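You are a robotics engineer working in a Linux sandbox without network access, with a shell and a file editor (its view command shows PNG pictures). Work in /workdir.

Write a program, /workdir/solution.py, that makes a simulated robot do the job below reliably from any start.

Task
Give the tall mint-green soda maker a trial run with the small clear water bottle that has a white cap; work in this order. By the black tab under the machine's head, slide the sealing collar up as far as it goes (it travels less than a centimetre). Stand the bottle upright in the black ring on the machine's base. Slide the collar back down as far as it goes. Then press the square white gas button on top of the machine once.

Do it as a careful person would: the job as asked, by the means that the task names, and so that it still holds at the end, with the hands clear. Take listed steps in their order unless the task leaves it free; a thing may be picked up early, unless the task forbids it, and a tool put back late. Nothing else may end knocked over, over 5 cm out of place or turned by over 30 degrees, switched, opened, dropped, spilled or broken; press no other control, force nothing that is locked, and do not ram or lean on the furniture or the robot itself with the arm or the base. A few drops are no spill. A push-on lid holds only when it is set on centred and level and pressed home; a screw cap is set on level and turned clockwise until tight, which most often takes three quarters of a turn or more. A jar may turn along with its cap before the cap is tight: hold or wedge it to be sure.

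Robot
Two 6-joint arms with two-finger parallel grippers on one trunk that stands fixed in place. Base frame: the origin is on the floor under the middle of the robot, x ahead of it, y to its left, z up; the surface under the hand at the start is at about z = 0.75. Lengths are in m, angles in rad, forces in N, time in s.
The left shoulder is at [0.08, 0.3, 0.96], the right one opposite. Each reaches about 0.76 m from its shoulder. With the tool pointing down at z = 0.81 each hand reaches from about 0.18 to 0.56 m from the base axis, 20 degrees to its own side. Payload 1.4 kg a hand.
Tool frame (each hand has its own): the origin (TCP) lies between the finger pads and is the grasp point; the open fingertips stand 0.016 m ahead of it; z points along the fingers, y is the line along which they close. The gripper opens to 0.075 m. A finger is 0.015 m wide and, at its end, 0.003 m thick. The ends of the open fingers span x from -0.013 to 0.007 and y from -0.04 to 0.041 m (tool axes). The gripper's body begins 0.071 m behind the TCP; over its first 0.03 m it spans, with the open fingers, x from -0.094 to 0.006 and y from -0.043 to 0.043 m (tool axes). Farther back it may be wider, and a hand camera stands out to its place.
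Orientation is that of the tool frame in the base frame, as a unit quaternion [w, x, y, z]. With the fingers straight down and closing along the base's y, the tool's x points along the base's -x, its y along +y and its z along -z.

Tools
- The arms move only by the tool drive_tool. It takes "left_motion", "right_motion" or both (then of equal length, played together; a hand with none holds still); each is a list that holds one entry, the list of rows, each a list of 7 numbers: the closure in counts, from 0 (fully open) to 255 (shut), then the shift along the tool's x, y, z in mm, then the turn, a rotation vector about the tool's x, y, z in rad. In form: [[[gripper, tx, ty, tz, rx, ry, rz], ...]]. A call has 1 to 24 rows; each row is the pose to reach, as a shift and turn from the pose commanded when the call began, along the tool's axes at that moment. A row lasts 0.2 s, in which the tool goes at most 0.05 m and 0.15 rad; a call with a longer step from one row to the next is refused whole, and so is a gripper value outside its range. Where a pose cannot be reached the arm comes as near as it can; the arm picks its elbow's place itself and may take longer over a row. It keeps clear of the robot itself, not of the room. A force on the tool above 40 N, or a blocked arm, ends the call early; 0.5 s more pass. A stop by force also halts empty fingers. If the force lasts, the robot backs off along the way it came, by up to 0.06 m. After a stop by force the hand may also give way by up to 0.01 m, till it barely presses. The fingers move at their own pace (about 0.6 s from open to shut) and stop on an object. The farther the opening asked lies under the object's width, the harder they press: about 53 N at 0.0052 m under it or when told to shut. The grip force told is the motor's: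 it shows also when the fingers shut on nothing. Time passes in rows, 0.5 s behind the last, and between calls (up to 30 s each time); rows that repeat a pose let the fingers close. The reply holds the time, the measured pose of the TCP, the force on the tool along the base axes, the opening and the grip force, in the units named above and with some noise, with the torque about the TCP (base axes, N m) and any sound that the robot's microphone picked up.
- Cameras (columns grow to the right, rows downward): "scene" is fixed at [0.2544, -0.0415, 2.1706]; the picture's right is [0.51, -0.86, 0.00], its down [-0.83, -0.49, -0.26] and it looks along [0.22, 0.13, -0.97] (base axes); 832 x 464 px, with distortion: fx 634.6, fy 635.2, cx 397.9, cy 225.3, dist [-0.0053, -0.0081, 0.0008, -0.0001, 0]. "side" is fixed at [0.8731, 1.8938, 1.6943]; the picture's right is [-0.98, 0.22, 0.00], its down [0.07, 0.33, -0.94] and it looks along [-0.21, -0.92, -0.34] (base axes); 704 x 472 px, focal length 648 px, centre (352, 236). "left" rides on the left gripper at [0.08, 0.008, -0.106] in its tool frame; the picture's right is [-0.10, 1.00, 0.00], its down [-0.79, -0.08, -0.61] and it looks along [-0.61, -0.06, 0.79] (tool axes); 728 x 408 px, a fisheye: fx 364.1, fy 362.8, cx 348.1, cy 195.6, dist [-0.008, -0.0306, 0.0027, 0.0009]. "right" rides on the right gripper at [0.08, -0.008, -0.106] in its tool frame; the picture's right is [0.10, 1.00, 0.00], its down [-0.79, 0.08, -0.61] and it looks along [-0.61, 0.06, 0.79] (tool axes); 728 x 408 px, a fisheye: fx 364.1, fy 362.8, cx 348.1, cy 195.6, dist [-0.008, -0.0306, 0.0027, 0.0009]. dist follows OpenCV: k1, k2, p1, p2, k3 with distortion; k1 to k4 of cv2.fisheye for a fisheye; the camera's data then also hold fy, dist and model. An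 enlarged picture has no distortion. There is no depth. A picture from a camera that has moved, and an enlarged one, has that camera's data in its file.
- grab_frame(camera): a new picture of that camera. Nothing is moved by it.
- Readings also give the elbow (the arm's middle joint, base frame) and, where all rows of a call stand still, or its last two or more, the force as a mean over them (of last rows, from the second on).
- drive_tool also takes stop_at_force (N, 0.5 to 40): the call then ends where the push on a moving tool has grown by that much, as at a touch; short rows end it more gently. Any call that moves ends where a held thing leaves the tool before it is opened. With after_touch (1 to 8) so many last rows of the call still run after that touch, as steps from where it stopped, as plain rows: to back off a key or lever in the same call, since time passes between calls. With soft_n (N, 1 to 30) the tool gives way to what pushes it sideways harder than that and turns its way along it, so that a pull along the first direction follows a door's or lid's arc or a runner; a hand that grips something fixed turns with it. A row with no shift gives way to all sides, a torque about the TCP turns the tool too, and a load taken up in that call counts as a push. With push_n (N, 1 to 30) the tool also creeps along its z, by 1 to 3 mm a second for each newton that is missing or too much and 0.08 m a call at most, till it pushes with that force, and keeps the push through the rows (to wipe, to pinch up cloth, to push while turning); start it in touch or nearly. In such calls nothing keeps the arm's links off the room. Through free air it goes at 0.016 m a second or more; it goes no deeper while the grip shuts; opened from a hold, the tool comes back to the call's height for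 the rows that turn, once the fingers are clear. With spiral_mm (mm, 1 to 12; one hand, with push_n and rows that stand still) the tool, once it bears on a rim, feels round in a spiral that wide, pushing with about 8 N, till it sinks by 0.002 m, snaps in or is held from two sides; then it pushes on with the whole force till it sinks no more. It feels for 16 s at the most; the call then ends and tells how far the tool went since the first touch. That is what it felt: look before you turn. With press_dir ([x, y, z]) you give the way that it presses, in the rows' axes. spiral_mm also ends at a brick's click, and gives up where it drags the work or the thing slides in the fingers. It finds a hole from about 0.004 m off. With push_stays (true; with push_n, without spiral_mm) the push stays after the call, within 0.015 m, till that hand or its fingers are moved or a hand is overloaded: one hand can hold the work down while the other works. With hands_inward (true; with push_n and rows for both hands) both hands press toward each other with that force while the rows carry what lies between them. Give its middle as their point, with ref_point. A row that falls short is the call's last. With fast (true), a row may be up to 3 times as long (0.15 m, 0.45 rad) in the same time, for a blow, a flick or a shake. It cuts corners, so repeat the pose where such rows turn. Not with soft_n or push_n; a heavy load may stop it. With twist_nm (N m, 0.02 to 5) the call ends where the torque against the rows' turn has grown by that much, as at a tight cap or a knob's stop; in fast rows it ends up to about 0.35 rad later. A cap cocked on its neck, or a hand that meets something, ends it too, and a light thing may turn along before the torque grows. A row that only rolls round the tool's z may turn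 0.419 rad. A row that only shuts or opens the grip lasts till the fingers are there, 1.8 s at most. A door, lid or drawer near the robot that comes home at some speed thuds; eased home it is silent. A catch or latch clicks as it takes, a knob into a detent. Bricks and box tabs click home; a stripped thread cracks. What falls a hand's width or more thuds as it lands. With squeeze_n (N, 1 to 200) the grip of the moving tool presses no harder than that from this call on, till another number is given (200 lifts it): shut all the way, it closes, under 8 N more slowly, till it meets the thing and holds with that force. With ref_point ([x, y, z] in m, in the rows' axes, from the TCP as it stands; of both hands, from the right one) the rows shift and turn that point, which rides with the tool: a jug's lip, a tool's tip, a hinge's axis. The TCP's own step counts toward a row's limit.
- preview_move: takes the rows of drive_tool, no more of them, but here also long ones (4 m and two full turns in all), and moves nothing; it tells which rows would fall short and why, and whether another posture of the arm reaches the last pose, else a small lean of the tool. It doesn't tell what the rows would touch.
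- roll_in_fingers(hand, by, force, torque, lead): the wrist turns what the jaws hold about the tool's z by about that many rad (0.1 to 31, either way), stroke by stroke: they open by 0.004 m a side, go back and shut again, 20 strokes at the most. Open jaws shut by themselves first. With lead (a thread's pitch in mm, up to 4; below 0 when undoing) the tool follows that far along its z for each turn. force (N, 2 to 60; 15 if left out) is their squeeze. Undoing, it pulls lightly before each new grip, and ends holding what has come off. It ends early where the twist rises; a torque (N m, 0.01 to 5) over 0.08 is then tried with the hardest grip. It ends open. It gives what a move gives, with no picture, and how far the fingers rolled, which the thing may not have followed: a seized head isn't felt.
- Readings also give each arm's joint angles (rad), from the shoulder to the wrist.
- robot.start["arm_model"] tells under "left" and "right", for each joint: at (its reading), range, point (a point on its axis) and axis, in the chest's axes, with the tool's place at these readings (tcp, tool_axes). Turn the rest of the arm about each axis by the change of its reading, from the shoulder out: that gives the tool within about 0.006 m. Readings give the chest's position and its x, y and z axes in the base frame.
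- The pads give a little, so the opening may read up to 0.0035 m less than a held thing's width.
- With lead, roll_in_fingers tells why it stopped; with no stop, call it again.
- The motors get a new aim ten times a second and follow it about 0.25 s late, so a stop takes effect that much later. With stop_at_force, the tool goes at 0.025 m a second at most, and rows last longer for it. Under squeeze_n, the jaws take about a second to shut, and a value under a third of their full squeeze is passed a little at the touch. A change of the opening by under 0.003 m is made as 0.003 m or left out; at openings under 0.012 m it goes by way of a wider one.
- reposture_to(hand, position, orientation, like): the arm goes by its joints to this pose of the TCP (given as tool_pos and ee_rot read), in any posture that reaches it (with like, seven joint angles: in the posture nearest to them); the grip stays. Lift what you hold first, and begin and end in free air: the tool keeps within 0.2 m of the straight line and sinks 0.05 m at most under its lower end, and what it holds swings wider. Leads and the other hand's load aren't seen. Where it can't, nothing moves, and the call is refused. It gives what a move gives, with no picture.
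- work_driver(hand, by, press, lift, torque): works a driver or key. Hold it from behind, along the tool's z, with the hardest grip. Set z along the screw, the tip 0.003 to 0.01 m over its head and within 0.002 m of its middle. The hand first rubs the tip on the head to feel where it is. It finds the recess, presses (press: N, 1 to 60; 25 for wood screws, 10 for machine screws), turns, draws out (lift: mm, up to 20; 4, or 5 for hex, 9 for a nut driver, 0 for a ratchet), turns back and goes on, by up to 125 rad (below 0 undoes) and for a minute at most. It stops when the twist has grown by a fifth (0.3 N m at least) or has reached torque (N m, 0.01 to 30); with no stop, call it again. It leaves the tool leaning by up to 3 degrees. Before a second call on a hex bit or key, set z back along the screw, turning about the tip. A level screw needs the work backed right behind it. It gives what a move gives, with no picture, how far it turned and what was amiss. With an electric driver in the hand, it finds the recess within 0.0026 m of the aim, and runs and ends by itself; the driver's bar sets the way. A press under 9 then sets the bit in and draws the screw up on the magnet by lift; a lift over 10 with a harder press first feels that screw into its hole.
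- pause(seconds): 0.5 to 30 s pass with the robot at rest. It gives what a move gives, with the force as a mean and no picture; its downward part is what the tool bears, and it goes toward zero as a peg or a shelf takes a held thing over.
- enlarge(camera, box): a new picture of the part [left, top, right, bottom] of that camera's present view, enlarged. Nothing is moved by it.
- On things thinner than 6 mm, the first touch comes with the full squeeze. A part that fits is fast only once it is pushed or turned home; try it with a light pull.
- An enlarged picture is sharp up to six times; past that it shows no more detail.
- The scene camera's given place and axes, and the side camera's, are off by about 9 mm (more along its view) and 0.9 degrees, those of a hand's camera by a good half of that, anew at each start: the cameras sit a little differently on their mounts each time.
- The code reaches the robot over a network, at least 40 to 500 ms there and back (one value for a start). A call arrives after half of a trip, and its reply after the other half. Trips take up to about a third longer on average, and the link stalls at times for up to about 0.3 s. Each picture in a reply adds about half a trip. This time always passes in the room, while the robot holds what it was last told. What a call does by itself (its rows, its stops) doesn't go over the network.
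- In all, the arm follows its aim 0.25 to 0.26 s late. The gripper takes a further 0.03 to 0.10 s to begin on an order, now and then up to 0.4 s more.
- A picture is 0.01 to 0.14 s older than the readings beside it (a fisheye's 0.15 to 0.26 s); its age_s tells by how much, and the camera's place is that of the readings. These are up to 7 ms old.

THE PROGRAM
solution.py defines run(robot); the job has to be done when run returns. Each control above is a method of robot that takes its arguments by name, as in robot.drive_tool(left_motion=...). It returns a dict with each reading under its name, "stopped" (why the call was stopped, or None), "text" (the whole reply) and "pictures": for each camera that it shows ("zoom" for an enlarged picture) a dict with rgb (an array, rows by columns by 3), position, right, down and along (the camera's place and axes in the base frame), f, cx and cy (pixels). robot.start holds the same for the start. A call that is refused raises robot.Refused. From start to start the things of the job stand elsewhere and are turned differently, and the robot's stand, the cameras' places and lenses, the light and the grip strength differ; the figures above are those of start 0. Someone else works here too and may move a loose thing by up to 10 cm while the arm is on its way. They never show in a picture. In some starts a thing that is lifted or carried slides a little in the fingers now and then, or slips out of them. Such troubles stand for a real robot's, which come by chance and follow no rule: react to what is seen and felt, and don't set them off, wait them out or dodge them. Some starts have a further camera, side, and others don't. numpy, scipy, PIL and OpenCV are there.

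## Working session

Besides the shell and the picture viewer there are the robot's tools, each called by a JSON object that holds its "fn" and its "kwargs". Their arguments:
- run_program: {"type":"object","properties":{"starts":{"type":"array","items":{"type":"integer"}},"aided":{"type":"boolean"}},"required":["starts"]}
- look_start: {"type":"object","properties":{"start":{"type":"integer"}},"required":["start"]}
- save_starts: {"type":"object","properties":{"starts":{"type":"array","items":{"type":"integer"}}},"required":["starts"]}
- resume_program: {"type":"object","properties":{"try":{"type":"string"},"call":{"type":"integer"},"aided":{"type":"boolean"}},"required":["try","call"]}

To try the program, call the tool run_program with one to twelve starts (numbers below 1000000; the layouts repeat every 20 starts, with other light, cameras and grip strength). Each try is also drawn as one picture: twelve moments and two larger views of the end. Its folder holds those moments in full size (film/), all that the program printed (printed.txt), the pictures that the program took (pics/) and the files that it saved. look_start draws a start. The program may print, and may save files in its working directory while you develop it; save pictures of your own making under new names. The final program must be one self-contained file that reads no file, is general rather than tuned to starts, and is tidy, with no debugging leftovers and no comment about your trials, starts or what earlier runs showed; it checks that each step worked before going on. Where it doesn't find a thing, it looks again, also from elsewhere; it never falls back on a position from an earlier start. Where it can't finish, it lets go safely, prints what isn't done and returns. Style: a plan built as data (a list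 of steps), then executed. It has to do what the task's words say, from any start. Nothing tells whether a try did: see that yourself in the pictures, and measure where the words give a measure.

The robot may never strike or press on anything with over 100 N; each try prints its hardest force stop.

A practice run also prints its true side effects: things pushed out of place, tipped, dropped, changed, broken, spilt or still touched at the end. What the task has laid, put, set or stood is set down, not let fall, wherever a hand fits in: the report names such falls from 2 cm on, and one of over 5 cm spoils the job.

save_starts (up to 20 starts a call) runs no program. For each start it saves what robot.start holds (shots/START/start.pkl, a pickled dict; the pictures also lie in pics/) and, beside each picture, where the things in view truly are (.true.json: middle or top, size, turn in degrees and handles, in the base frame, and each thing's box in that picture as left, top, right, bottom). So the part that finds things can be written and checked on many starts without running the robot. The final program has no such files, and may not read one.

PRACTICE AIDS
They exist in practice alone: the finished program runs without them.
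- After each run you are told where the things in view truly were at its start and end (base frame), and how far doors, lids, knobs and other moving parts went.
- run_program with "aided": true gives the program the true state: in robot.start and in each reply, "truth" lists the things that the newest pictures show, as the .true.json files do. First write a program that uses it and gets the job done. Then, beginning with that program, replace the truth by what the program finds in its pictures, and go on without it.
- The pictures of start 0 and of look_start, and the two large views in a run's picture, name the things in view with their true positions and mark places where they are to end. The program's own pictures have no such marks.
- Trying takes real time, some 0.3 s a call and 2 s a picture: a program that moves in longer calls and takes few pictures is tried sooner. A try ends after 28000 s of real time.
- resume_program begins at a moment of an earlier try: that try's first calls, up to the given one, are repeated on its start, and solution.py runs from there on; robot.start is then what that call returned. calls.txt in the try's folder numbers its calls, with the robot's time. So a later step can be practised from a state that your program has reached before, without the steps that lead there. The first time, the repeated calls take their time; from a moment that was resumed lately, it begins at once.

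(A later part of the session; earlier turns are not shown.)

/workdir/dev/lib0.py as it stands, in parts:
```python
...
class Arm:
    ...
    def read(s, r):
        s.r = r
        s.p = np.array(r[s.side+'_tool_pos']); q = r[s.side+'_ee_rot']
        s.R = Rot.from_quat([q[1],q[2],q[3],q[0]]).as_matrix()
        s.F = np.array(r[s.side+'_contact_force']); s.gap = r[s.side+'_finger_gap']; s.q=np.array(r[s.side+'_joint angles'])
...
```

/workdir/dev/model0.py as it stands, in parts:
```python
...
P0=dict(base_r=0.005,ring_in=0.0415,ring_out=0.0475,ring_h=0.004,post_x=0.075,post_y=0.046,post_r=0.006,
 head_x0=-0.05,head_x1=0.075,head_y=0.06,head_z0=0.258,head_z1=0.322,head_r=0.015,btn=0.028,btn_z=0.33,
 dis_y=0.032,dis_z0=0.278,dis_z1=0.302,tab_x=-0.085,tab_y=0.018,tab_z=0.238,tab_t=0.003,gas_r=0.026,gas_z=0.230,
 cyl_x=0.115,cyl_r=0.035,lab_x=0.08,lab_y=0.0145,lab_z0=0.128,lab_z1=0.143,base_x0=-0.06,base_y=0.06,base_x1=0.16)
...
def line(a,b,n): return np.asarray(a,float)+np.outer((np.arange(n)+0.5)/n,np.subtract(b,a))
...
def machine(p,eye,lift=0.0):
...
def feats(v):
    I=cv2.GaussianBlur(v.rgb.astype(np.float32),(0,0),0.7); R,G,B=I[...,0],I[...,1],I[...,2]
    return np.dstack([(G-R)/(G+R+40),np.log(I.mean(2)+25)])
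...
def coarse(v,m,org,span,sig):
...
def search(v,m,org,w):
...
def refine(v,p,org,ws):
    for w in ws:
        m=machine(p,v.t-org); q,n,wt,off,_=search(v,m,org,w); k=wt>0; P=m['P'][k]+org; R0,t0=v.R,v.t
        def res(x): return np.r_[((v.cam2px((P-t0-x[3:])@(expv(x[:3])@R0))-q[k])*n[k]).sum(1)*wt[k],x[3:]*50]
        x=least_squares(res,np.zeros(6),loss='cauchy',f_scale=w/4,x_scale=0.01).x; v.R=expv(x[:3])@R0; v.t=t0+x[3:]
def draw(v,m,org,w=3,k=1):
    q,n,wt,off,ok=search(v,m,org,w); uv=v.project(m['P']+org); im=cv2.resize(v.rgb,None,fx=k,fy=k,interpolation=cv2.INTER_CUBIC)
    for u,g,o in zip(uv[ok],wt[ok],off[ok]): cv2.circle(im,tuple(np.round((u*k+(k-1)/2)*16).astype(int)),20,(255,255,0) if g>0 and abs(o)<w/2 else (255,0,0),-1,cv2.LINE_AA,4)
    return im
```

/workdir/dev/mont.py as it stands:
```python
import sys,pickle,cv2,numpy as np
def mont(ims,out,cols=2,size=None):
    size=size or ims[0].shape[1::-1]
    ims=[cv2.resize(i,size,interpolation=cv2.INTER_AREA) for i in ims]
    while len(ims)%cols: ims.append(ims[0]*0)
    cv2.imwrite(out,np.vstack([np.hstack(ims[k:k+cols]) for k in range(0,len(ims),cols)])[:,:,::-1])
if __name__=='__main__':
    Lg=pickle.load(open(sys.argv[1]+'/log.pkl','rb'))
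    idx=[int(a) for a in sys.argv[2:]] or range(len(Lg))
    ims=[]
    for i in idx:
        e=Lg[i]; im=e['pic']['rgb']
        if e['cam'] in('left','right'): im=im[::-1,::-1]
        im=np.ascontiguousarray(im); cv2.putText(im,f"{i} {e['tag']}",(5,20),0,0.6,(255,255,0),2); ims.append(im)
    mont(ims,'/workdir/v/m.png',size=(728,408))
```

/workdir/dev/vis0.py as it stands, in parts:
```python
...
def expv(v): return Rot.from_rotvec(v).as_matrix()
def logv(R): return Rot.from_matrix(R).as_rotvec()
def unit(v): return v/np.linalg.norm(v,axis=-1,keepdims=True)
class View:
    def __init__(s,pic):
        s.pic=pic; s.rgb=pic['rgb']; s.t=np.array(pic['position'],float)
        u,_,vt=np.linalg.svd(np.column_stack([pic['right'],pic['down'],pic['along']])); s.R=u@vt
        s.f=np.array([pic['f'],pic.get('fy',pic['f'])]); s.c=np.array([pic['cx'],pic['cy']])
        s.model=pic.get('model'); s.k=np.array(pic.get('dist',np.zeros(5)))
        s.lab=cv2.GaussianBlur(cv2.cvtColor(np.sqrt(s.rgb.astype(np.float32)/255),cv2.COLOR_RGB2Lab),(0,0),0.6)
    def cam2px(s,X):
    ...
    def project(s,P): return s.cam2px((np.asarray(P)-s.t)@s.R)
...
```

View /workdir/v/m.png

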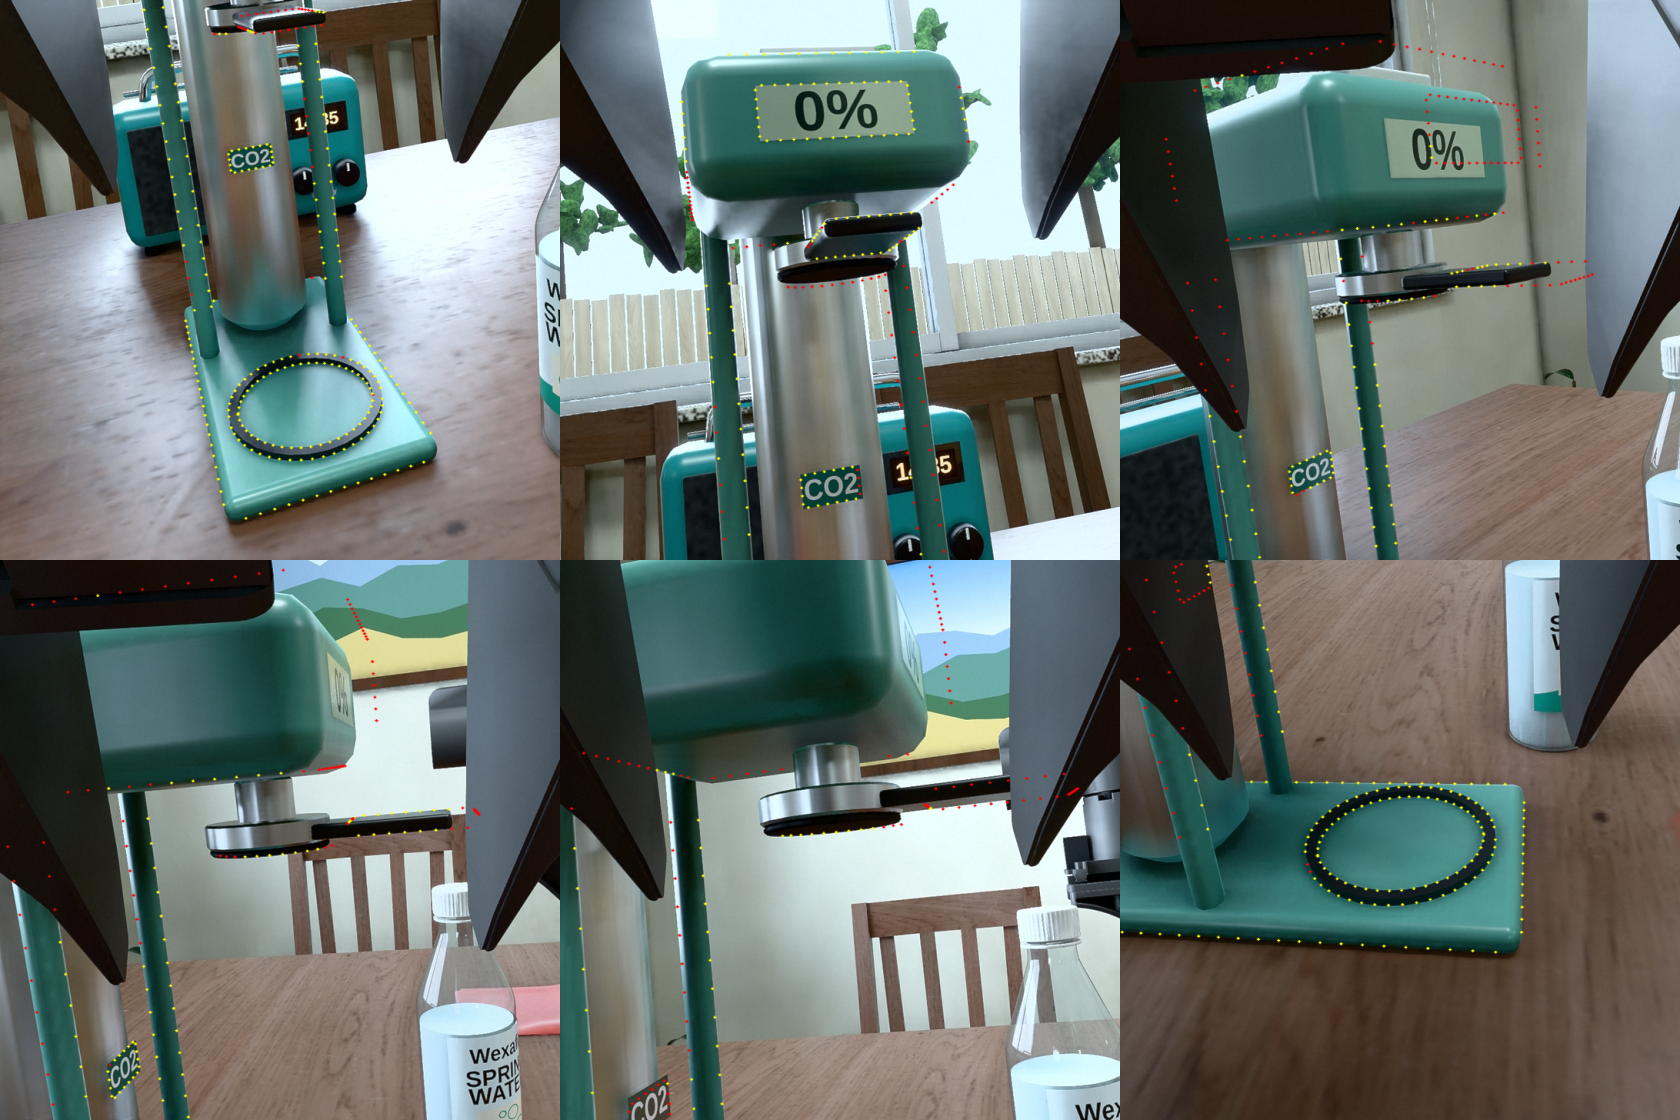

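View /workdir/v/m1.png

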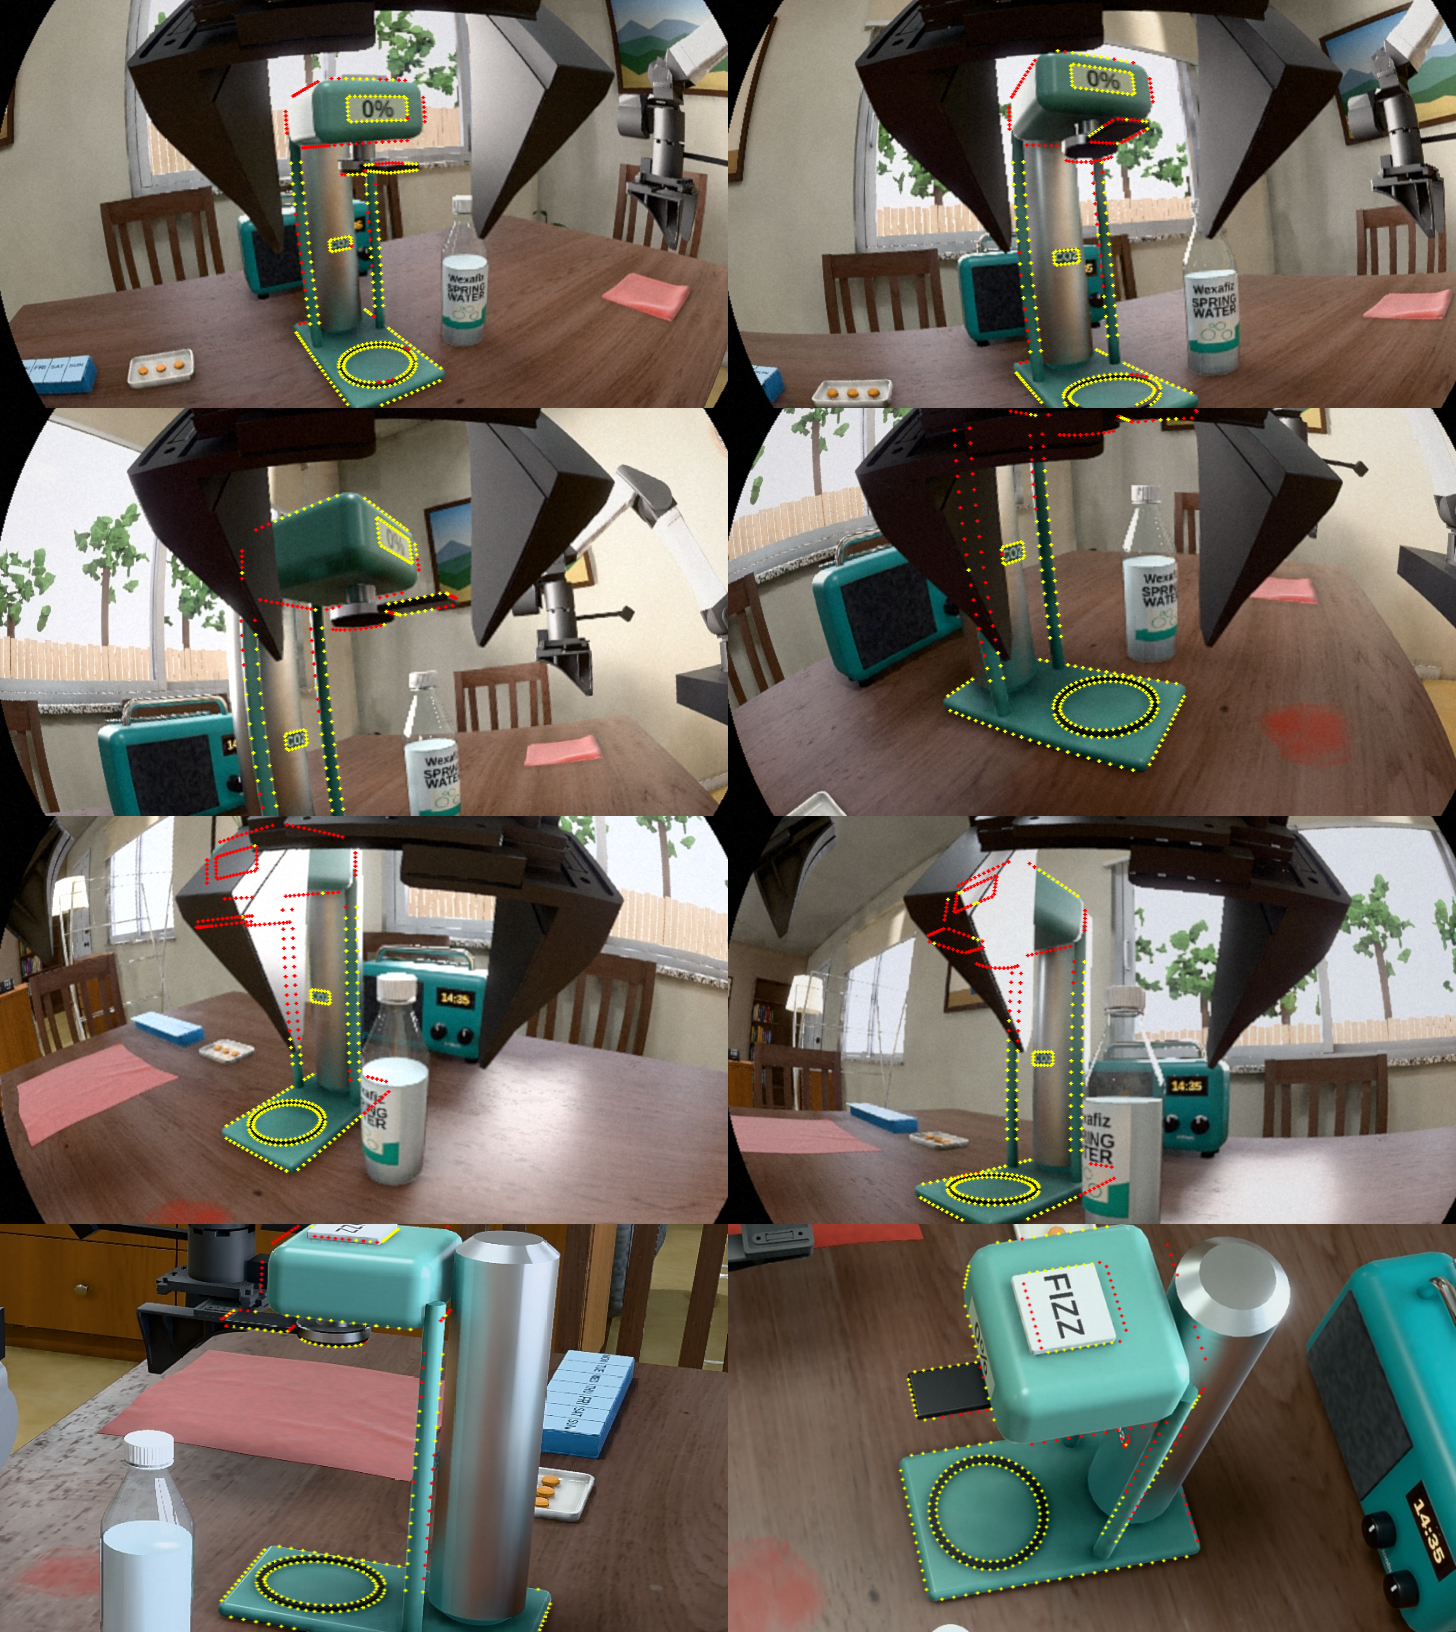

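```bash
cd /workdir/dev; cat > calib.py <<'EOF'
from model0 import *
from mont import mont
import json,os
np.set_printoptions(precision=4,suppress=True,linewidth=200)
def load(f):
    p=json.load(open(f+'.json')); p['rgb']=cv2.imread(f+'.png')[:,:,::-1].copy(); return p
def mk(pic,cam,org):
    v=View(pic); v.F=feats(v); v.org=np.array(org); v.cam=cam; v.t0,v.R0=v.t.copy(),v.R.copy(); return v
def joint(V,p,keys,ws):
  for it,w in enumerate(ws):
    obs=[]
    for v in V:
        m=machine(p,v.t-v.org); q,n,wt,off,_=search(v,m,v.org,w if 'zoom' in v.cam else max(2,w/2)); obs.append((q,n,wt))
    def resv(v,o,pp,x):
        t=v.t+x[3:]; m=machine(pp,t-v.org); q,n,wt=o
        return ((v.cam2px((m['P']+v.org-t)@(expv(x[:3])@v.R))-q)*n).sum(1)*wt
    nk=len(keys); Hh=np.zeros((nk+6*len(V),)*2); g=np.zeros(len(Hh))
    for vi,(v,o) in enumerate(zip(V,obs)):
        r=resv(v,o,p,np.zeros(6)); J=[(resv(v,o,{**p,k:p[k]+1e-5},np.zeros(6))-r)/1e-5 for k in keys]+[(resv(v,o,p,np.eye(6)[k]*1e-5)-r)/1e-5 for k in range(6)]
        J=np.array(J).T; J[abs(J).max(1)>2e4]=0; wt=1/(1+(r/(w/3))**2); ix=np.r_[0:nk,nk+6*vi:nk+6*vi+6]
        Hh[np.ix_(ix,ix)]+=J.T@(J*wt[:,None]); g[ix]+=J.T@(r*wt)
        for k in range(3): j=nk+6*vi+3+k; Hh[j,j]+=(w/2/0.005)**2; g[j]+=(v.t-v.t0)[k]*(w/2/0.005)**2
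    d=-np.linalg.solve(Hh+np.eye(len(Hh))*1e4,g)
    for k,x in zip(keys,d): p[k]+=x
    for vi,v in enumerate(V): x=d[nk+6*vi:nk+6*vi+6]; v.R=expv(x[:3])@v.R; v.t=v.t+x[3:]
  print({k:round(float(x),4) for k,x in p.items()})
def aim(v,p,span=45):
    coarse(v,machine(p,v.t-v.org),v.org,span,3)
    P=np.array([[0,0,0],[0,0,0.3],[0.1,0,0.15],[0,0.05,0.1]])+v.org
    a=unit((P-v.t)@v.R); v.t=v.t0.copy(); v.R=Rot.align_vectors(unit(P-v.t),a)[0].as_matrix()
p=dict(P0); p.update(head_x0=-0.05,head_x1=0.07,post_x=0.075,post_y=0.048,btn=0.025,tab_x=-0.086,tab_y=0.017,ring_out=0.047,ring_h=0.003,head_z0=0.26,dis_y=0.032,dis_z0=0.279,dis_z1=0.303,lab_x=0.078,base_r=0.006,gas_r=0.025,gas_z=0.231)
keys=[k for k in p if k not in('btn_z','base_x0','base_x1','cyl_x','cyl_r')]
L3=pickle.load(open('../runs/003_start0/log.pkl','rb')); L4=pickle.load(open('../runs/004_start4/log.pkl','rb'))
o3,o4=(0.6,0.13,0.764),(0.6,0.08,0.764)
V=[mk(load(f'../runs/002_start0/pics/00{i}_zoom'),'zoom',o3) for i in (1,5)]+[mk(L4[i]['pic'],'zoom',o4) for i in(0,2)]
for v in V: aim(v,p)
joint(V,p,keys,(10,8,8,6,5,4))
for Lg,o,idx in((L3,o3,(0,1,4,5,7,8)),(L4,o4,(4,6,8,10,12,14))):
    for i in idx: v=mk(Lg[i]['pic'],Lg[i]['cam'],o); v.i=i; aim(v,p); V.append(v)
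joint(V,p,[],(14,12,10)); joint(V,p,keys,(10,8,6,5))
for u in V[10:16]:
    v=mk(L4[u.i+1]['pic'],'leftzoom',o4); v.t,v.R=u.t.copy(),u.R.copy(); V.append(v)
joint(V,p,keys,(8,6,5,4,3,3,2))
for v in V: print(v.cam,(v.t-v.t0)*1000,np.degrees(logv(v.R@v.R0.T)).round(2))
pickle.dump((p,V),open('calib.pkl','wb'))
ims=[draw(v,machine(p,v.t-v.org),v.org) for v in V]
mont([im[::-1,::-1] for im,v in zip(ims,V) if v.cam=='leftzoom'],'../v/m.png',3,(500,500))
mont(ims[:4],'../v/m1.png',2,(728,440))
EOF
time python3 calib.py
```

```text
{'base_r': 0.0055, 'ring_in': 0.0414, 'ring_out': 0.0468, 'ring_h': 0.0034, 'post_x': 0.0806, 'post_y': 0.0484, 'post_r': 0.0068, 'head_x0': -0.0356, 'head_x1': 0.0787, 'head_y': 0.0583, 'head_z0': 0.2621, 'head_z1': 0.3242, 'head_r': 0.0178, 'btn': 0.0251, 'btn_z': 0.33, 'dis_y': 0.0234, 'dis_z0': 0.2837, 'dis_z1': 0.2812, 'tab_x': -0.0746, 'tab_y': 0.0158, 'tab_z': 0.2393, 'tab_t': 0.0031, 'gas_r': 0.0242, 'gas_z': 0.2326, 'cyl_x': 0.115, 'cyl_r': 0.035, 'lab_x': 0.0794, 'lab_y': 0.0113, 'lab_z0': 0.1387, 'lab_z1': 0.1338, 'base_x0': -0.06, 'base_y': 0.0602, 'base_x1': 0.16}
{'base_r': 0.0055, 'ring_in': 0.0414, 'ring_out': 0.0468, 'ring_h': 0.0034, 'post_x': 0.0806, 'post_y': 0.0484, 'post_r': 0.0068, 'head_x0': -0.0356, 'head_x1': 0.0787, 'head_y': 0.0583, 'head_z0': 0.2621, 'head_z1': 0.3242, 'head_r': 0.0178, 'btn': 0.0251, 'btn_z': 0.33, 'dis_y': 0.0234, 'dis_z0': 0.2837, 'dis_z1': 0.2812, 'tab_x': -0.0746, 'tab_y': 0.0158, 'tab_z': 0.2393, 'tab_t': 0.0031, 'gas_r': 0.0242, 'gas_z': 0.2326, 'cyl_x': 0.115, 'cyl_r': 0.035, 'lab_x': 0.0794, 'lab_y': 0.0113, 'lab_z0': 0.1387, 'lab_z1': 0.1338, 'base_x0': -0.06, 'base_y': 0.0602, 'base_x1': 0.16}
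{'base_r': 0.006, 'ring_in': 0.0413, 'ring_out': 0.0466, 'ring_h': 0.0026, 'post_x': 0.0801, 'post_y': 0.0483, 'post_r': 0.0058, 'head_x0': -0.0344, 'head_x1': 0.0778, 'head_y': 0.0569, 'head_z0': 0.2634, 'head_z1': 0.3216, 'head_r': 0.0127, 'btn': 0.0246, 'btn_z': 0.33, 'dis_y': 0.025, 'dis_z0': 0.2883, 'dis_z1': 0.2812, 'tab_x': -0.0746, 'tab_y': 0.0161, 'tab_z': 0.238, 'tab_t': 0.0019, 'gas_r': 0.0239, 'gas_z': 0.2322, 'cyl_x': 0.115, 'cyl_r': 0.035, 'lab_x': 0.0794, 'lab_y': 0.0113, 'lab_z0': 0.1387, 'lab_z1': 0.1338, 'base_x0': -0.06, 'base_y': 0.0601, 'base_x1': 0.16}
{'base_r': 0.006, 'ring_in': 0.0412, 'ring_out': 0.0467, 'ring_h': 0.0031, 'post_x': 0.0801, 'post_y': 0.0481, 'post_r': 0.0061, 'head_x0': -0.0338, 'head_x1': 0.0772, 'head_y': 0.056, 'head_z0': 0.2638, 'head_z1': 0.3205, 'head_r': 0.0105, 'btn': 0.0244, 'btn_z': 0.33, 'dis_y': 0.0252, 'dis_z0': 0.2911, 'dis_z1': 0.2812, 'tab_x': -0.0745, 'tab_y': 0.0161, 'tab_z': 0.2383, 'tab_t': 0.002, 'gas_r': 0.0239, 'gas_z': 0.2322, 'cyl_x': 0.115, 'cyl_r': 0.035, 'lab_x': 0.0794, 'lab_y': 0.0113, 'lab_z0': 0.1387, 'lab_z1': 0.1338, 'base_x0': -0.06, 'base_y': 0.0599, 'base_x1': 0.16}
zoom [-0.2794  0.0118  4.0393] [ 0.1   0.1  -0.42]
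zoom [ 10.441   -3.4984 -13.1093] [-0.07  0.15  1.28]
zoom [-2.9163  4.924   0.6241] [-0.34 -0.53  0.25]
zoom [ 8.0118 -2.8213  2.167 ] [-0.39 -0.76 -0.63]
left [-0.0806 -0.1445 -0.5129] [-0.82 -0.73 -0.23]
left [ 1.6865  0.6183 -0.8874] [-0.66 -0.97 -0.51]
left [-0.3264 -0.5312 -1.0478] [-0.91 -0.92 -0.44]
left [ 0.6784  0.1627 -2.9018] [-0.57 -0.79  0.03]
right [-9.644   1.7226  3.1567] [ 3.87 -0.87 -2.38]
right [-12.3371   3.09     3.1951] [ 4.96 -0.65 -1.05]
left [-8.9453  2.2535 -0.489 ] [ 2.43 -0.72 -0.78]
left [-7.0461  1.6734  1.3768] [ 2.39  1.   -0.33]
left [-6.462   2.9495  1.0721] [ 2.45 -0.77 -0.6 ]
left [-0.1673  2.3964  1.9293] [ 2.35 -1.   -1.39]
left [ 3.608  -0.061  -0.1213] [ 4.91  0.15 -1.04]
left [-2.4034  3.7905 -1.6549] [ 1.56 -1.12 -1.07]
leftzoom [-6.917   0.6493  1.1861] [ 2.6  -0.27 -0.76]
leftzoom [-5.8503  3.6071  2.0037] [ 2.67  1.29 -0.78]
leftzoom [-7.0992  1.8628  2.6669] [ 2.64 -0.37 -0.46]
leftzoom [0.0186 2.3599 2.4825] [ 2.45 -0.83 -1.42]
leftzoom [ 1.3832  1.861  -2.5224] [ 4.55  0.02 -0.82]
leftzoom [-2.5896  3.582   1.3976] [ 2.08 -1.   -1.14]
real	0m59.733s
user	1m10.368s
sys	0m1.079s
```

View /workdir/v/m.png

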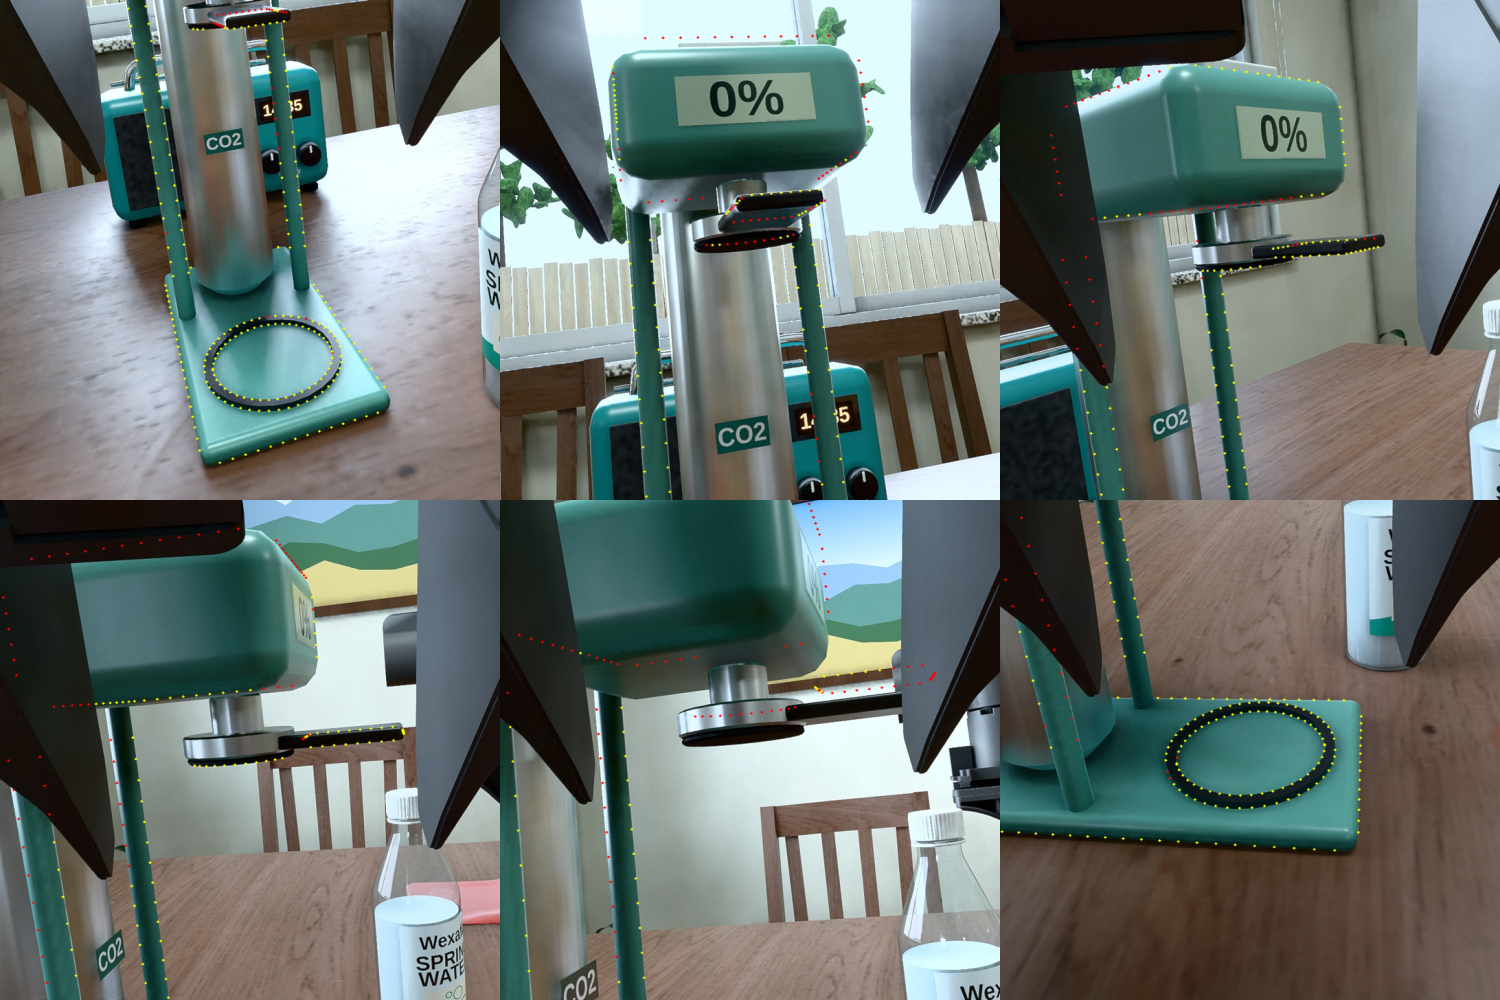

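```bash
cd /workdir/dev; python3 - <<'EOF'
s=open('calib.py').read()
import re
s=re.sub(r"p=dict\(P0\); p.update\(.*\)\n","p=dict(P0); p.update(head_x0=-0.034,head_x1=0.078,post_x=0.08,post_y=0.048,btn=0.025,tab_x=-0.0745,tab_y=0.016,tab_t=0.0025,ring_out=0.0468,ring_h=0.003,head_y=0.056,head_z0=0.262,head_r=0.013,dis_y=0.03,dis_z0=0.281,dis_z1=0.303,lab_x=0.08,base_r=0.006,gas_r=0.024,gas_z=0.232)\n",s)
s=s.replace("joint(V,p,keys,(10,8,8,6,5,4))","joint(V,p,[],(8,6,4))").replace("(4,6,8,10,12,14)","(4,6,8,10,14)").replace("V[10:16]","V[10:15]")
open('calib.py','w').write(s)
EOF
python3 calib.py | tail -21; python3 -c "
import cv2,numpy as np
a=cv2.imread('../v/m.png'); b=cv2.imread('../v/m1.png'); b=cv2.resize(b[:440],(1500,453)); cv2.imwrite('../v/m.png',np.vstack([a,b]))"
```

```text
{'base_r': 0.006, 'ring_in': 0.0412, 'ring_out': 0.0467, 'ring_h': 0.0031, 'post_x': 0.0801, 'post_y': 0.0482, 'post_r': 0.0061, 'head_x0': -0.0351, 'head_x1': 0.0782, 'head_y': 0.0572, 'head_z0': 0.2636, 'head_z1': 0.3215, 'head_r': 0.0149, 'btn': 0.0246, 'btn_z': 0.33, 'dis_y': 0.0303, 'dis_z0': 0.2807, 'dis_z1': 0.3031, 'tab_x': -0.0746, 'tab_y': 0.0161, 'tab_z': 0.2383, 'tab_t': 0.002, 'gas_r': 0.0242, 'gas_z': 0.2323, 'cyl_x': 0.115, 'cyl_r': 0.035, 'lab_x': 0.0808, 'lab_y': 0.0148, 'lab_z0': 0.1283, 'lab_z1': 0.1436, 'base_x0': -0.06, 'base_y': 0.0599, 'base_x1': 0.16}
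zoom [-0.9175  0.9155  4.3895] [ 0.09  0.06 -0.41]
zoom [ 11.2661  -3.4135 -12.4012] [-0.09  0.19  1.34]
zoom [-2.6119  4.7171 -0.4469] [-0.27 -0.58  0.3 ]
zoom [ 8.3107 -2.5645  2.653 ] [-0.41 -0.76 -0.59]
left [ 0.4543  0.8678 -0.5638] [-0.92 -0.68 -0.32]
left [ 2.0434  1.0771 -0.9544] [-0.73 -0.94 -0.57]
left [ 2.7422 -0.7057 -1.1108] [-0.9  -1.14 -0.85]
left [ 1.2424  0.4025 -2.9732] [-0.62 -0.71 -0.04]
right [-9.1492  1.284   3.2819] [ 3.87 -0.85 -2.28]
right [-12.7914   3.0906   3.5197] [ 4.88 -0.7  -1.07]
left [-8.8674  1.3662 -0.2266] [ 2.53 -0.68 -0.71]
left [-4.8477  3.9131  4.695 ] [ 2.12  2.83 -0.67]
left [-6.2635  3.8622  0.7785] [ 2.36 -0.78 -0.69]
left [-0.1249  2.3784  2.0407] [ 2.36 -1.01 -1.4 ]
left [-2.4188  3.8745 -1.7375] [ 1.54 -1.13 -1.07]
leftzoom [-7.2394  0.7847  0.9931] [ 2.58 -0.32 -0.77]
leftzoom [-3.3305  8.7976  6.0128] [ 2.62  3.09 -1.64]
leftzoom [-6.2826  3.1604  1.4993] [ 2.47 -0.57 -0.68]
leftzoom [0.1548 2.5201 3.19  ] [ 2.6  -0.84 -1.48]
leftzoom [-2.4612  3.6944  1.346 ] [ 2.07 -0.98 -1.16]
```

View /workdir/v/m.png

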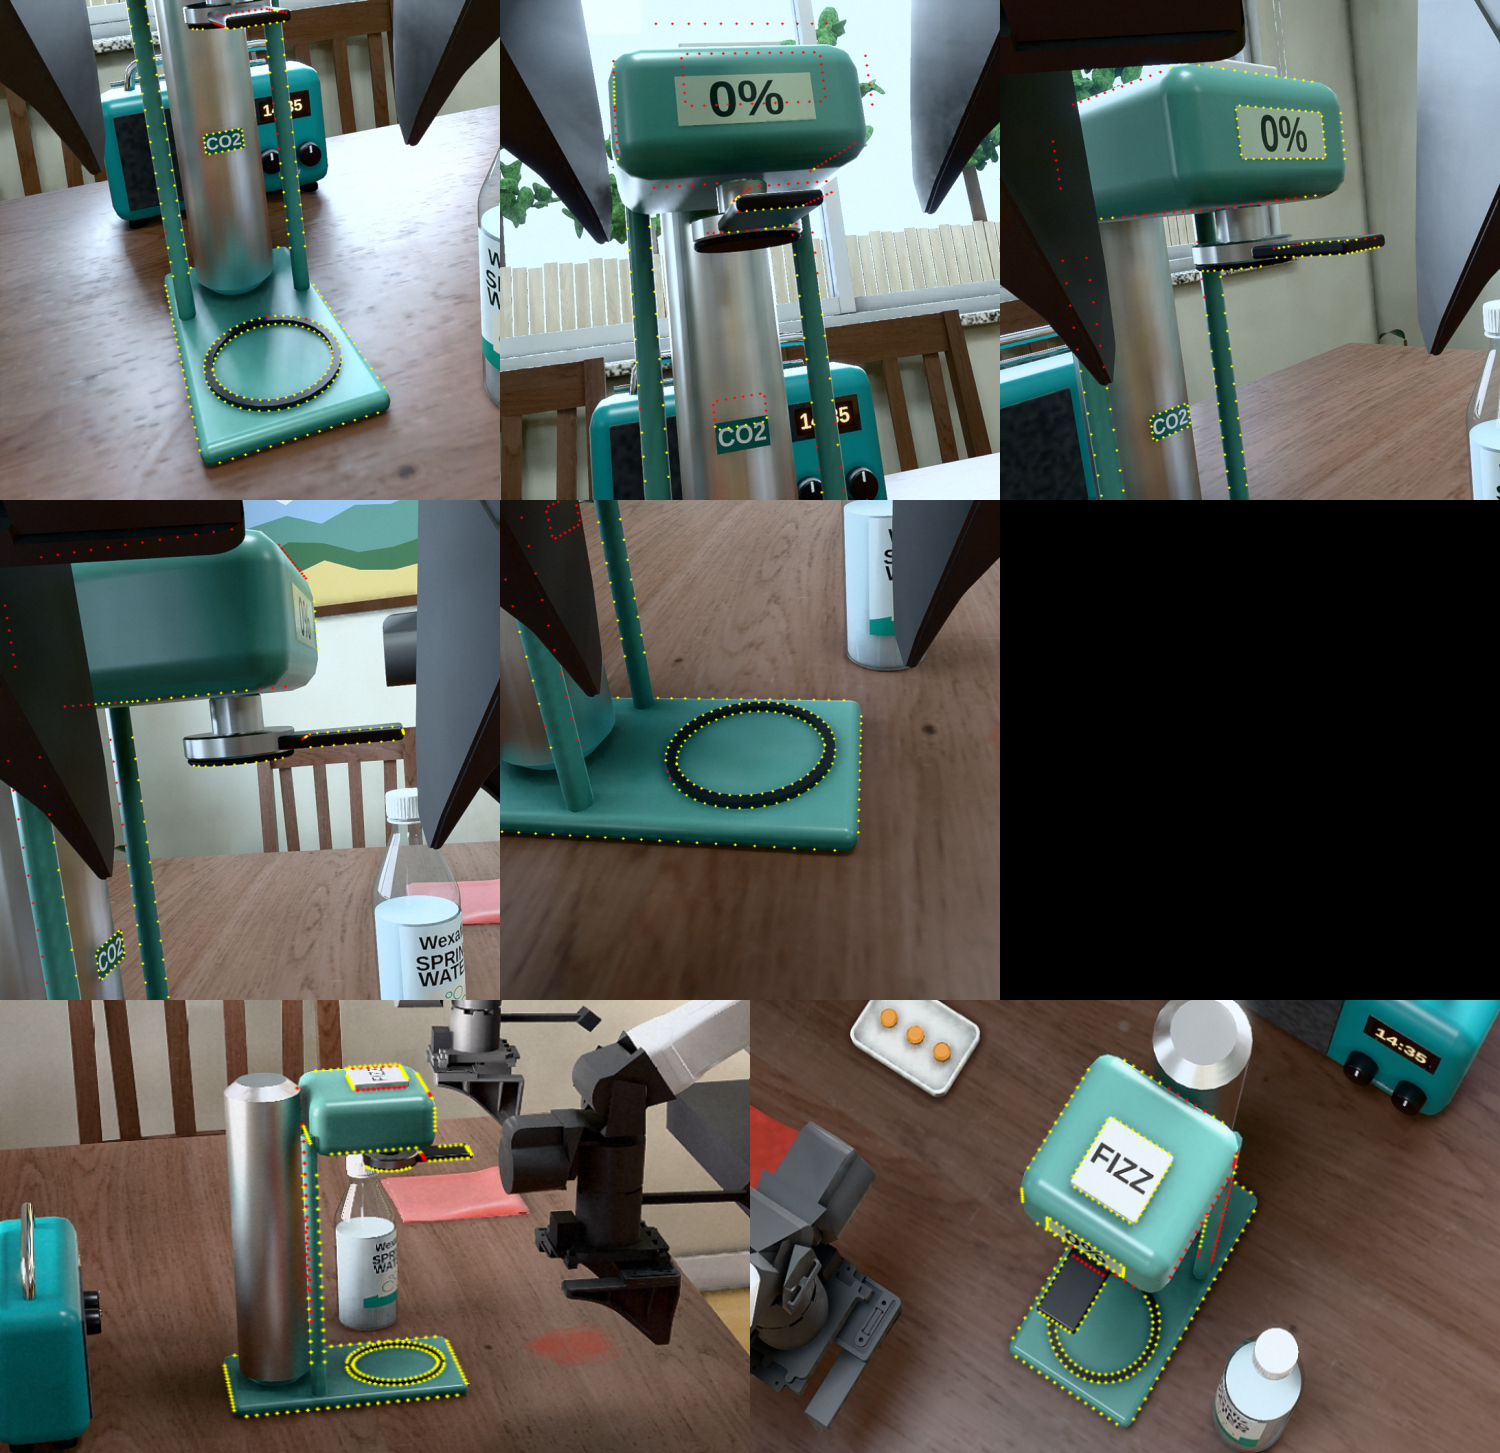

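```bash
cd /workdir/dev
cat > meas.py <<'EOF'
from model0 import *
p,V=pickle.load(open('calib.pkl','rb'))
v=V[0]; im=cv2.resize(v.rgb,None,fx=2,fy=2,interpolation=cv2.INTER_CUBIC); im=(255*(im/255)**0.6).astype(np.uint8)
tcp=np.array([0.3962,0.3,0.8848])
for x in np.arange(-0.14,0.101,0.02):
    a,b=v.project([tcp+[-x,0,-0.02],tcp+[-x,0,0.28]])*2; cv2.line(im,tuple(a.astype(int)),tuple(b.astype(int)),(255,255,0),1); cv2.putText(im,'%d'%round(x*100),tuple(a.astype(int)+[-8,15]),0,0.4,(255,255,0))
for z in np.arange(-0.28,0.021,0.02):
    a,b=v.project([tcp+[0.14,0,-z],tcp+[-0.1,0,-z]])*2; cv2.line(im,tuple(a.astype(int)),tuple(b.astype(int)),(0,255,255),1); cv2.putText(im,'%d'%round(z*100),tuple(a.astype(int)+[-28,5]),0,0.4,(255,255,0))
A=im[:800,820:]
L4=pickle.load(open('../runs/004_start4/log.pkl','rb'))
o=np.array([0.6,0.08,0.764]); u=View(L4[18]['pic']); u.F=feats(u); coarse(u,machine(p,u.t-o),o,45,3); refine(u,p,o,(6,4,3,2))
print(u.t-L4[18]['pic']['position'])
v=View(L4[19]['pic']); v.t,v.R=u.t,u.R; im=v.rgb.copy()
b=np.array([0.522,-0.068,0.75]); d=unit((b-v.t)*[1,1,0]); s=np.cross([0,0,1],d)
for r in (-0.031,-0.016,0,0.016,0.031):
    a,c=v.project([b+s*r,b+s*r+[0,0,0.2]]); cv2.line(im,tuple(a.astype(int)),tuple(c.astype(int)),(255,0,0),1)
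for z in np.arange(0,0.201,0.01):
    a,c=v.project([b+s*0.04+[0,0,z],b-s*0.04+[0,0,z]]); cv2.line(im,tuple(a.astype(int)),tuple(c.astype(int)),(255,0,255),1)
B=cv2.resize(im[::-1,::-1],(800,800))
cv2.imwrite('../v/m.png',np.hstack([A,B])[:,:,::-1])
EOF
python3 meas.py
```

```text
[-0.00099534  0.00271111 -0.00727274]
```

View /workdir/v/m.png

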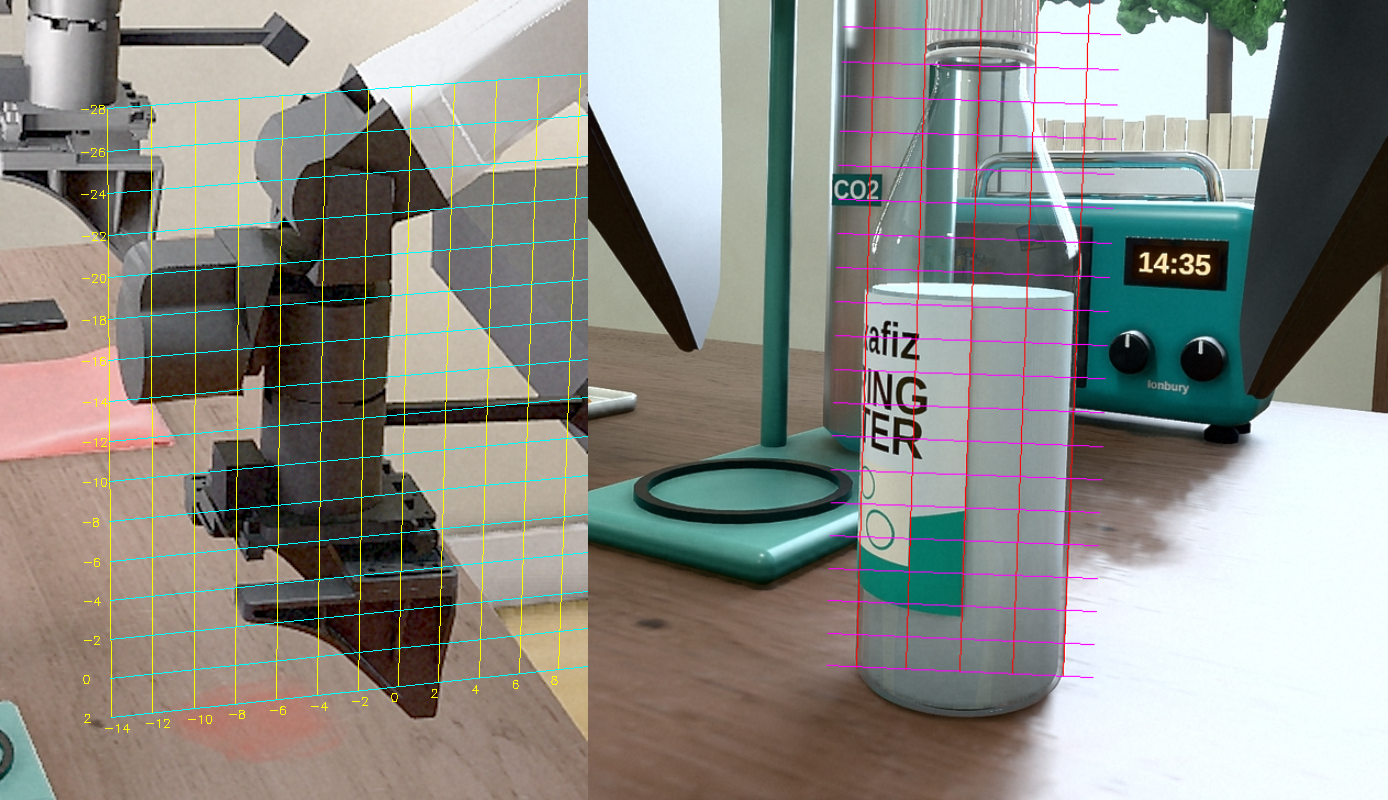

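{"fn": "save_starts", "kwargs": {"starts": [20,21,22,23,24,25,26,27,28,29,30,31,32,33,34,35,36,37,38,39]}}

```text
shots/20: start.pkl, pics/000_scene.true.json, pics/000_right.true.json, pics/000_left.true.json, pics/000_side.true.json
shots/21: start.pkl, pics/000_scene.true.json, pics/000_right.true.json, pics/000_left.true.json, pics/000_side.true.json
shots/22: start.pkl, pics/000_scene.true.json, pics/000_right.true.json, pics/000_left.true.json, pics/000_side.true.json
shots/23: start.pkl, pics/000_scene.true.json, pics/000_right.true.json, pics/000_left.true.json, pics/000_side.true.json
shots/24: start.pkl, pics/000_scene.true.json, pics/000_right.true.json, pics/000_left.true.json, pics/000_side.true.json
shots/25: start.pkl, pics/000_scene.true.json, pics/000_right.true.json, pics/000_left.true.json, pics/000_side.true.json
shots/26: start.pkl, pics/000_scene.true.json, pics/000_right.true.json, pics/000_left.true.json, pics/000_side.true.json
shots/27: start.pkl, pics/000_scene.true.json, pics/000_right.true.json, pics/000_left.true.json, pics/000_side.true.json
shots/28: start.pkl, pics/000_scene.true.json, pics/000_right.true.json, pics/000_left.true.json, pics/000_side.true.json
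shots/29: start.pkl, pics/000_scene.true.json, pics/000_right.true.json, pics/000_left.true.json, pics/000_side.true.json
shots/30: start.pkl, pics/000_scene.true.json, pics/000_right.true.json, pics/000_left.true.json, pics/000_side.true.json
shots/31: start.pkl, pics/000_scene.true.json, pics/000_right.true.json, pics/000_left.true.json, pics/000_side.true.json
shots/32: start.pkl, pics/000_scene.true.json, pics/000_right.true.json, pics/000_left.true.json, pics/000_side.true.json
shots/33: start.pkl, pics/000_scene.true.json, pics/000_right.true.json, pics/000_left.true.json, pics/000_side.true.json
shots/34: start.pkl, pics/000_scene.true.json, pics/000_right.true.json, pics/000_left.true.json, pics/000_side.true.json
shots/35: start.pkl, pics/000_scene.true.json, pics/000_right.true.json, pics/000_left.true.json, pics/000_side.true.json
shots/36: start.pkl, pics/000_scene.true.json, pics/000_right.true.json, pics/000_left.true.json, pics/000_side.true.json
shots/37: start.pkl, pics/000_scene.true.json, pics/000_right.true.json, pics/000_left.true.json, pics/000_side.true.json
shots/38: start.pkl, pics/000_scene.true.json, pics/000_right.true.json, pics/000_left.true.json, pics/000_side.true.json
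shots/39: start.pkl, pics/000_scene.true.json, pics/000_right.true.json, pics/000_left.true.json, pics/000_side.true.json
```

```bash
cd /workdir/dev
cat > chk.py <<'EOF'
from vis0 import *
import json
np.set_printoptions(precision=3,suppress=True,linewidth=200)
tiles=[];sc=[]
for i in range(40):
    s=pickle.load(open(f'../shots/{i}/start.pkl','rb'))
    if i>=18:
        if i in(18,19,20,22,25,32): 
            t={x['name']:x for x in json.load(open(f'../shots/{i}/pics/000_scene.true.json'))['things']}
            print(i,list(s['pictures']),s['pictures']['scene']['position'],s['pictures']['scene']['f'],t['spring water bottle']['centre'],s['pictures']['right']['f'],s['pictures']['right']['cx'],s['pictures']['right']['dist'])
            sc.append(s['pictures']['scene']['rgb'])
    if i%4==0:
      for side in('left','right'):
        v=View(s['pictures'][side]); q=s[side+'_ee_rot']; R=Rot.from_quat(q[1:]+q[:1]).as_matrix(); p=np.array(s[side+'_tool_pos'])
        im=cv2.resize(v.rgb,None,fx=1.5,fy=1.5,interpolation=cv2.INTER_CUBIC)
        for y in(-1,1):
            pts=v.project(p+np.array([[0.006,y*0.0375,-0.07],[0.006,y*0.0375,-0.03],[0.006,y*0.0375,0.016],[-0.008,y*0.0375,0.016]])@R.T)*1.5
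            cv2.polylines(im,[np.round(pts*16).astype(np.int32)],False,(0,255,0),1,cv2.LINE_AA,4)
        tiles.append(im[190:330,320:720])
cv2.imwrite('../v/m.png',np.vstack([np.hstack(tiles[k:k+4]) for k in range(0,20,4)]+[cv2.resize(np.vstack([np.hstack(sc[:3]),np.hstack(sc[3:])]),(1600,595),interpolation=cv2.INTER_AREA)])[:,:,::-1])
EOF
python3 chk.py
```

```text
18 ['scene', 'right', 'left', 'side'] [ 0.254 -0.201  1.787] 556.1 [0.576, -0.211, 0.85] 364.1 348.1 [-0.008 -0.031  0.003  0.001]
19 ['scene', 'right', 'left', 'side'] [ 0.265 -0.046  1.813] 618.7 [0.746, -0.097, 0.85] 364.1 348.1 [-0.008 -0.031  0.003  0.001]
20 ['scene', 'right', 'left', 'side'] [ 0.138 -0.312  2.096] 634.6 [0.606, -0.01, 0.85] 364.1 348.1 [-0.008 -0.031  0.003  0.001]
22 ['scene', 'right', 'left', 'side'] [ 0.315 -0.093  2.193] 634.6 [0.775, -0.11, 0.85] 364.1 348.1 [-0.008 -0.031  0.003  0.001]
25 ['scene', 'right', 'left', 'side'] [ 0.255 -0.146  1.811] 467.5 [0.477, -0.158, 0.85] 364.1 348.1 [-0.008 -0.031  0.003  0.001]
32 ['scene', 'right', 'left', 'side'] [ 0.308 -0.186  1.8  ] 511.6 [0.656, -0.094, 0.85] 364.1 348.1 [-0.008 -0.031  0.003  0.001]
```

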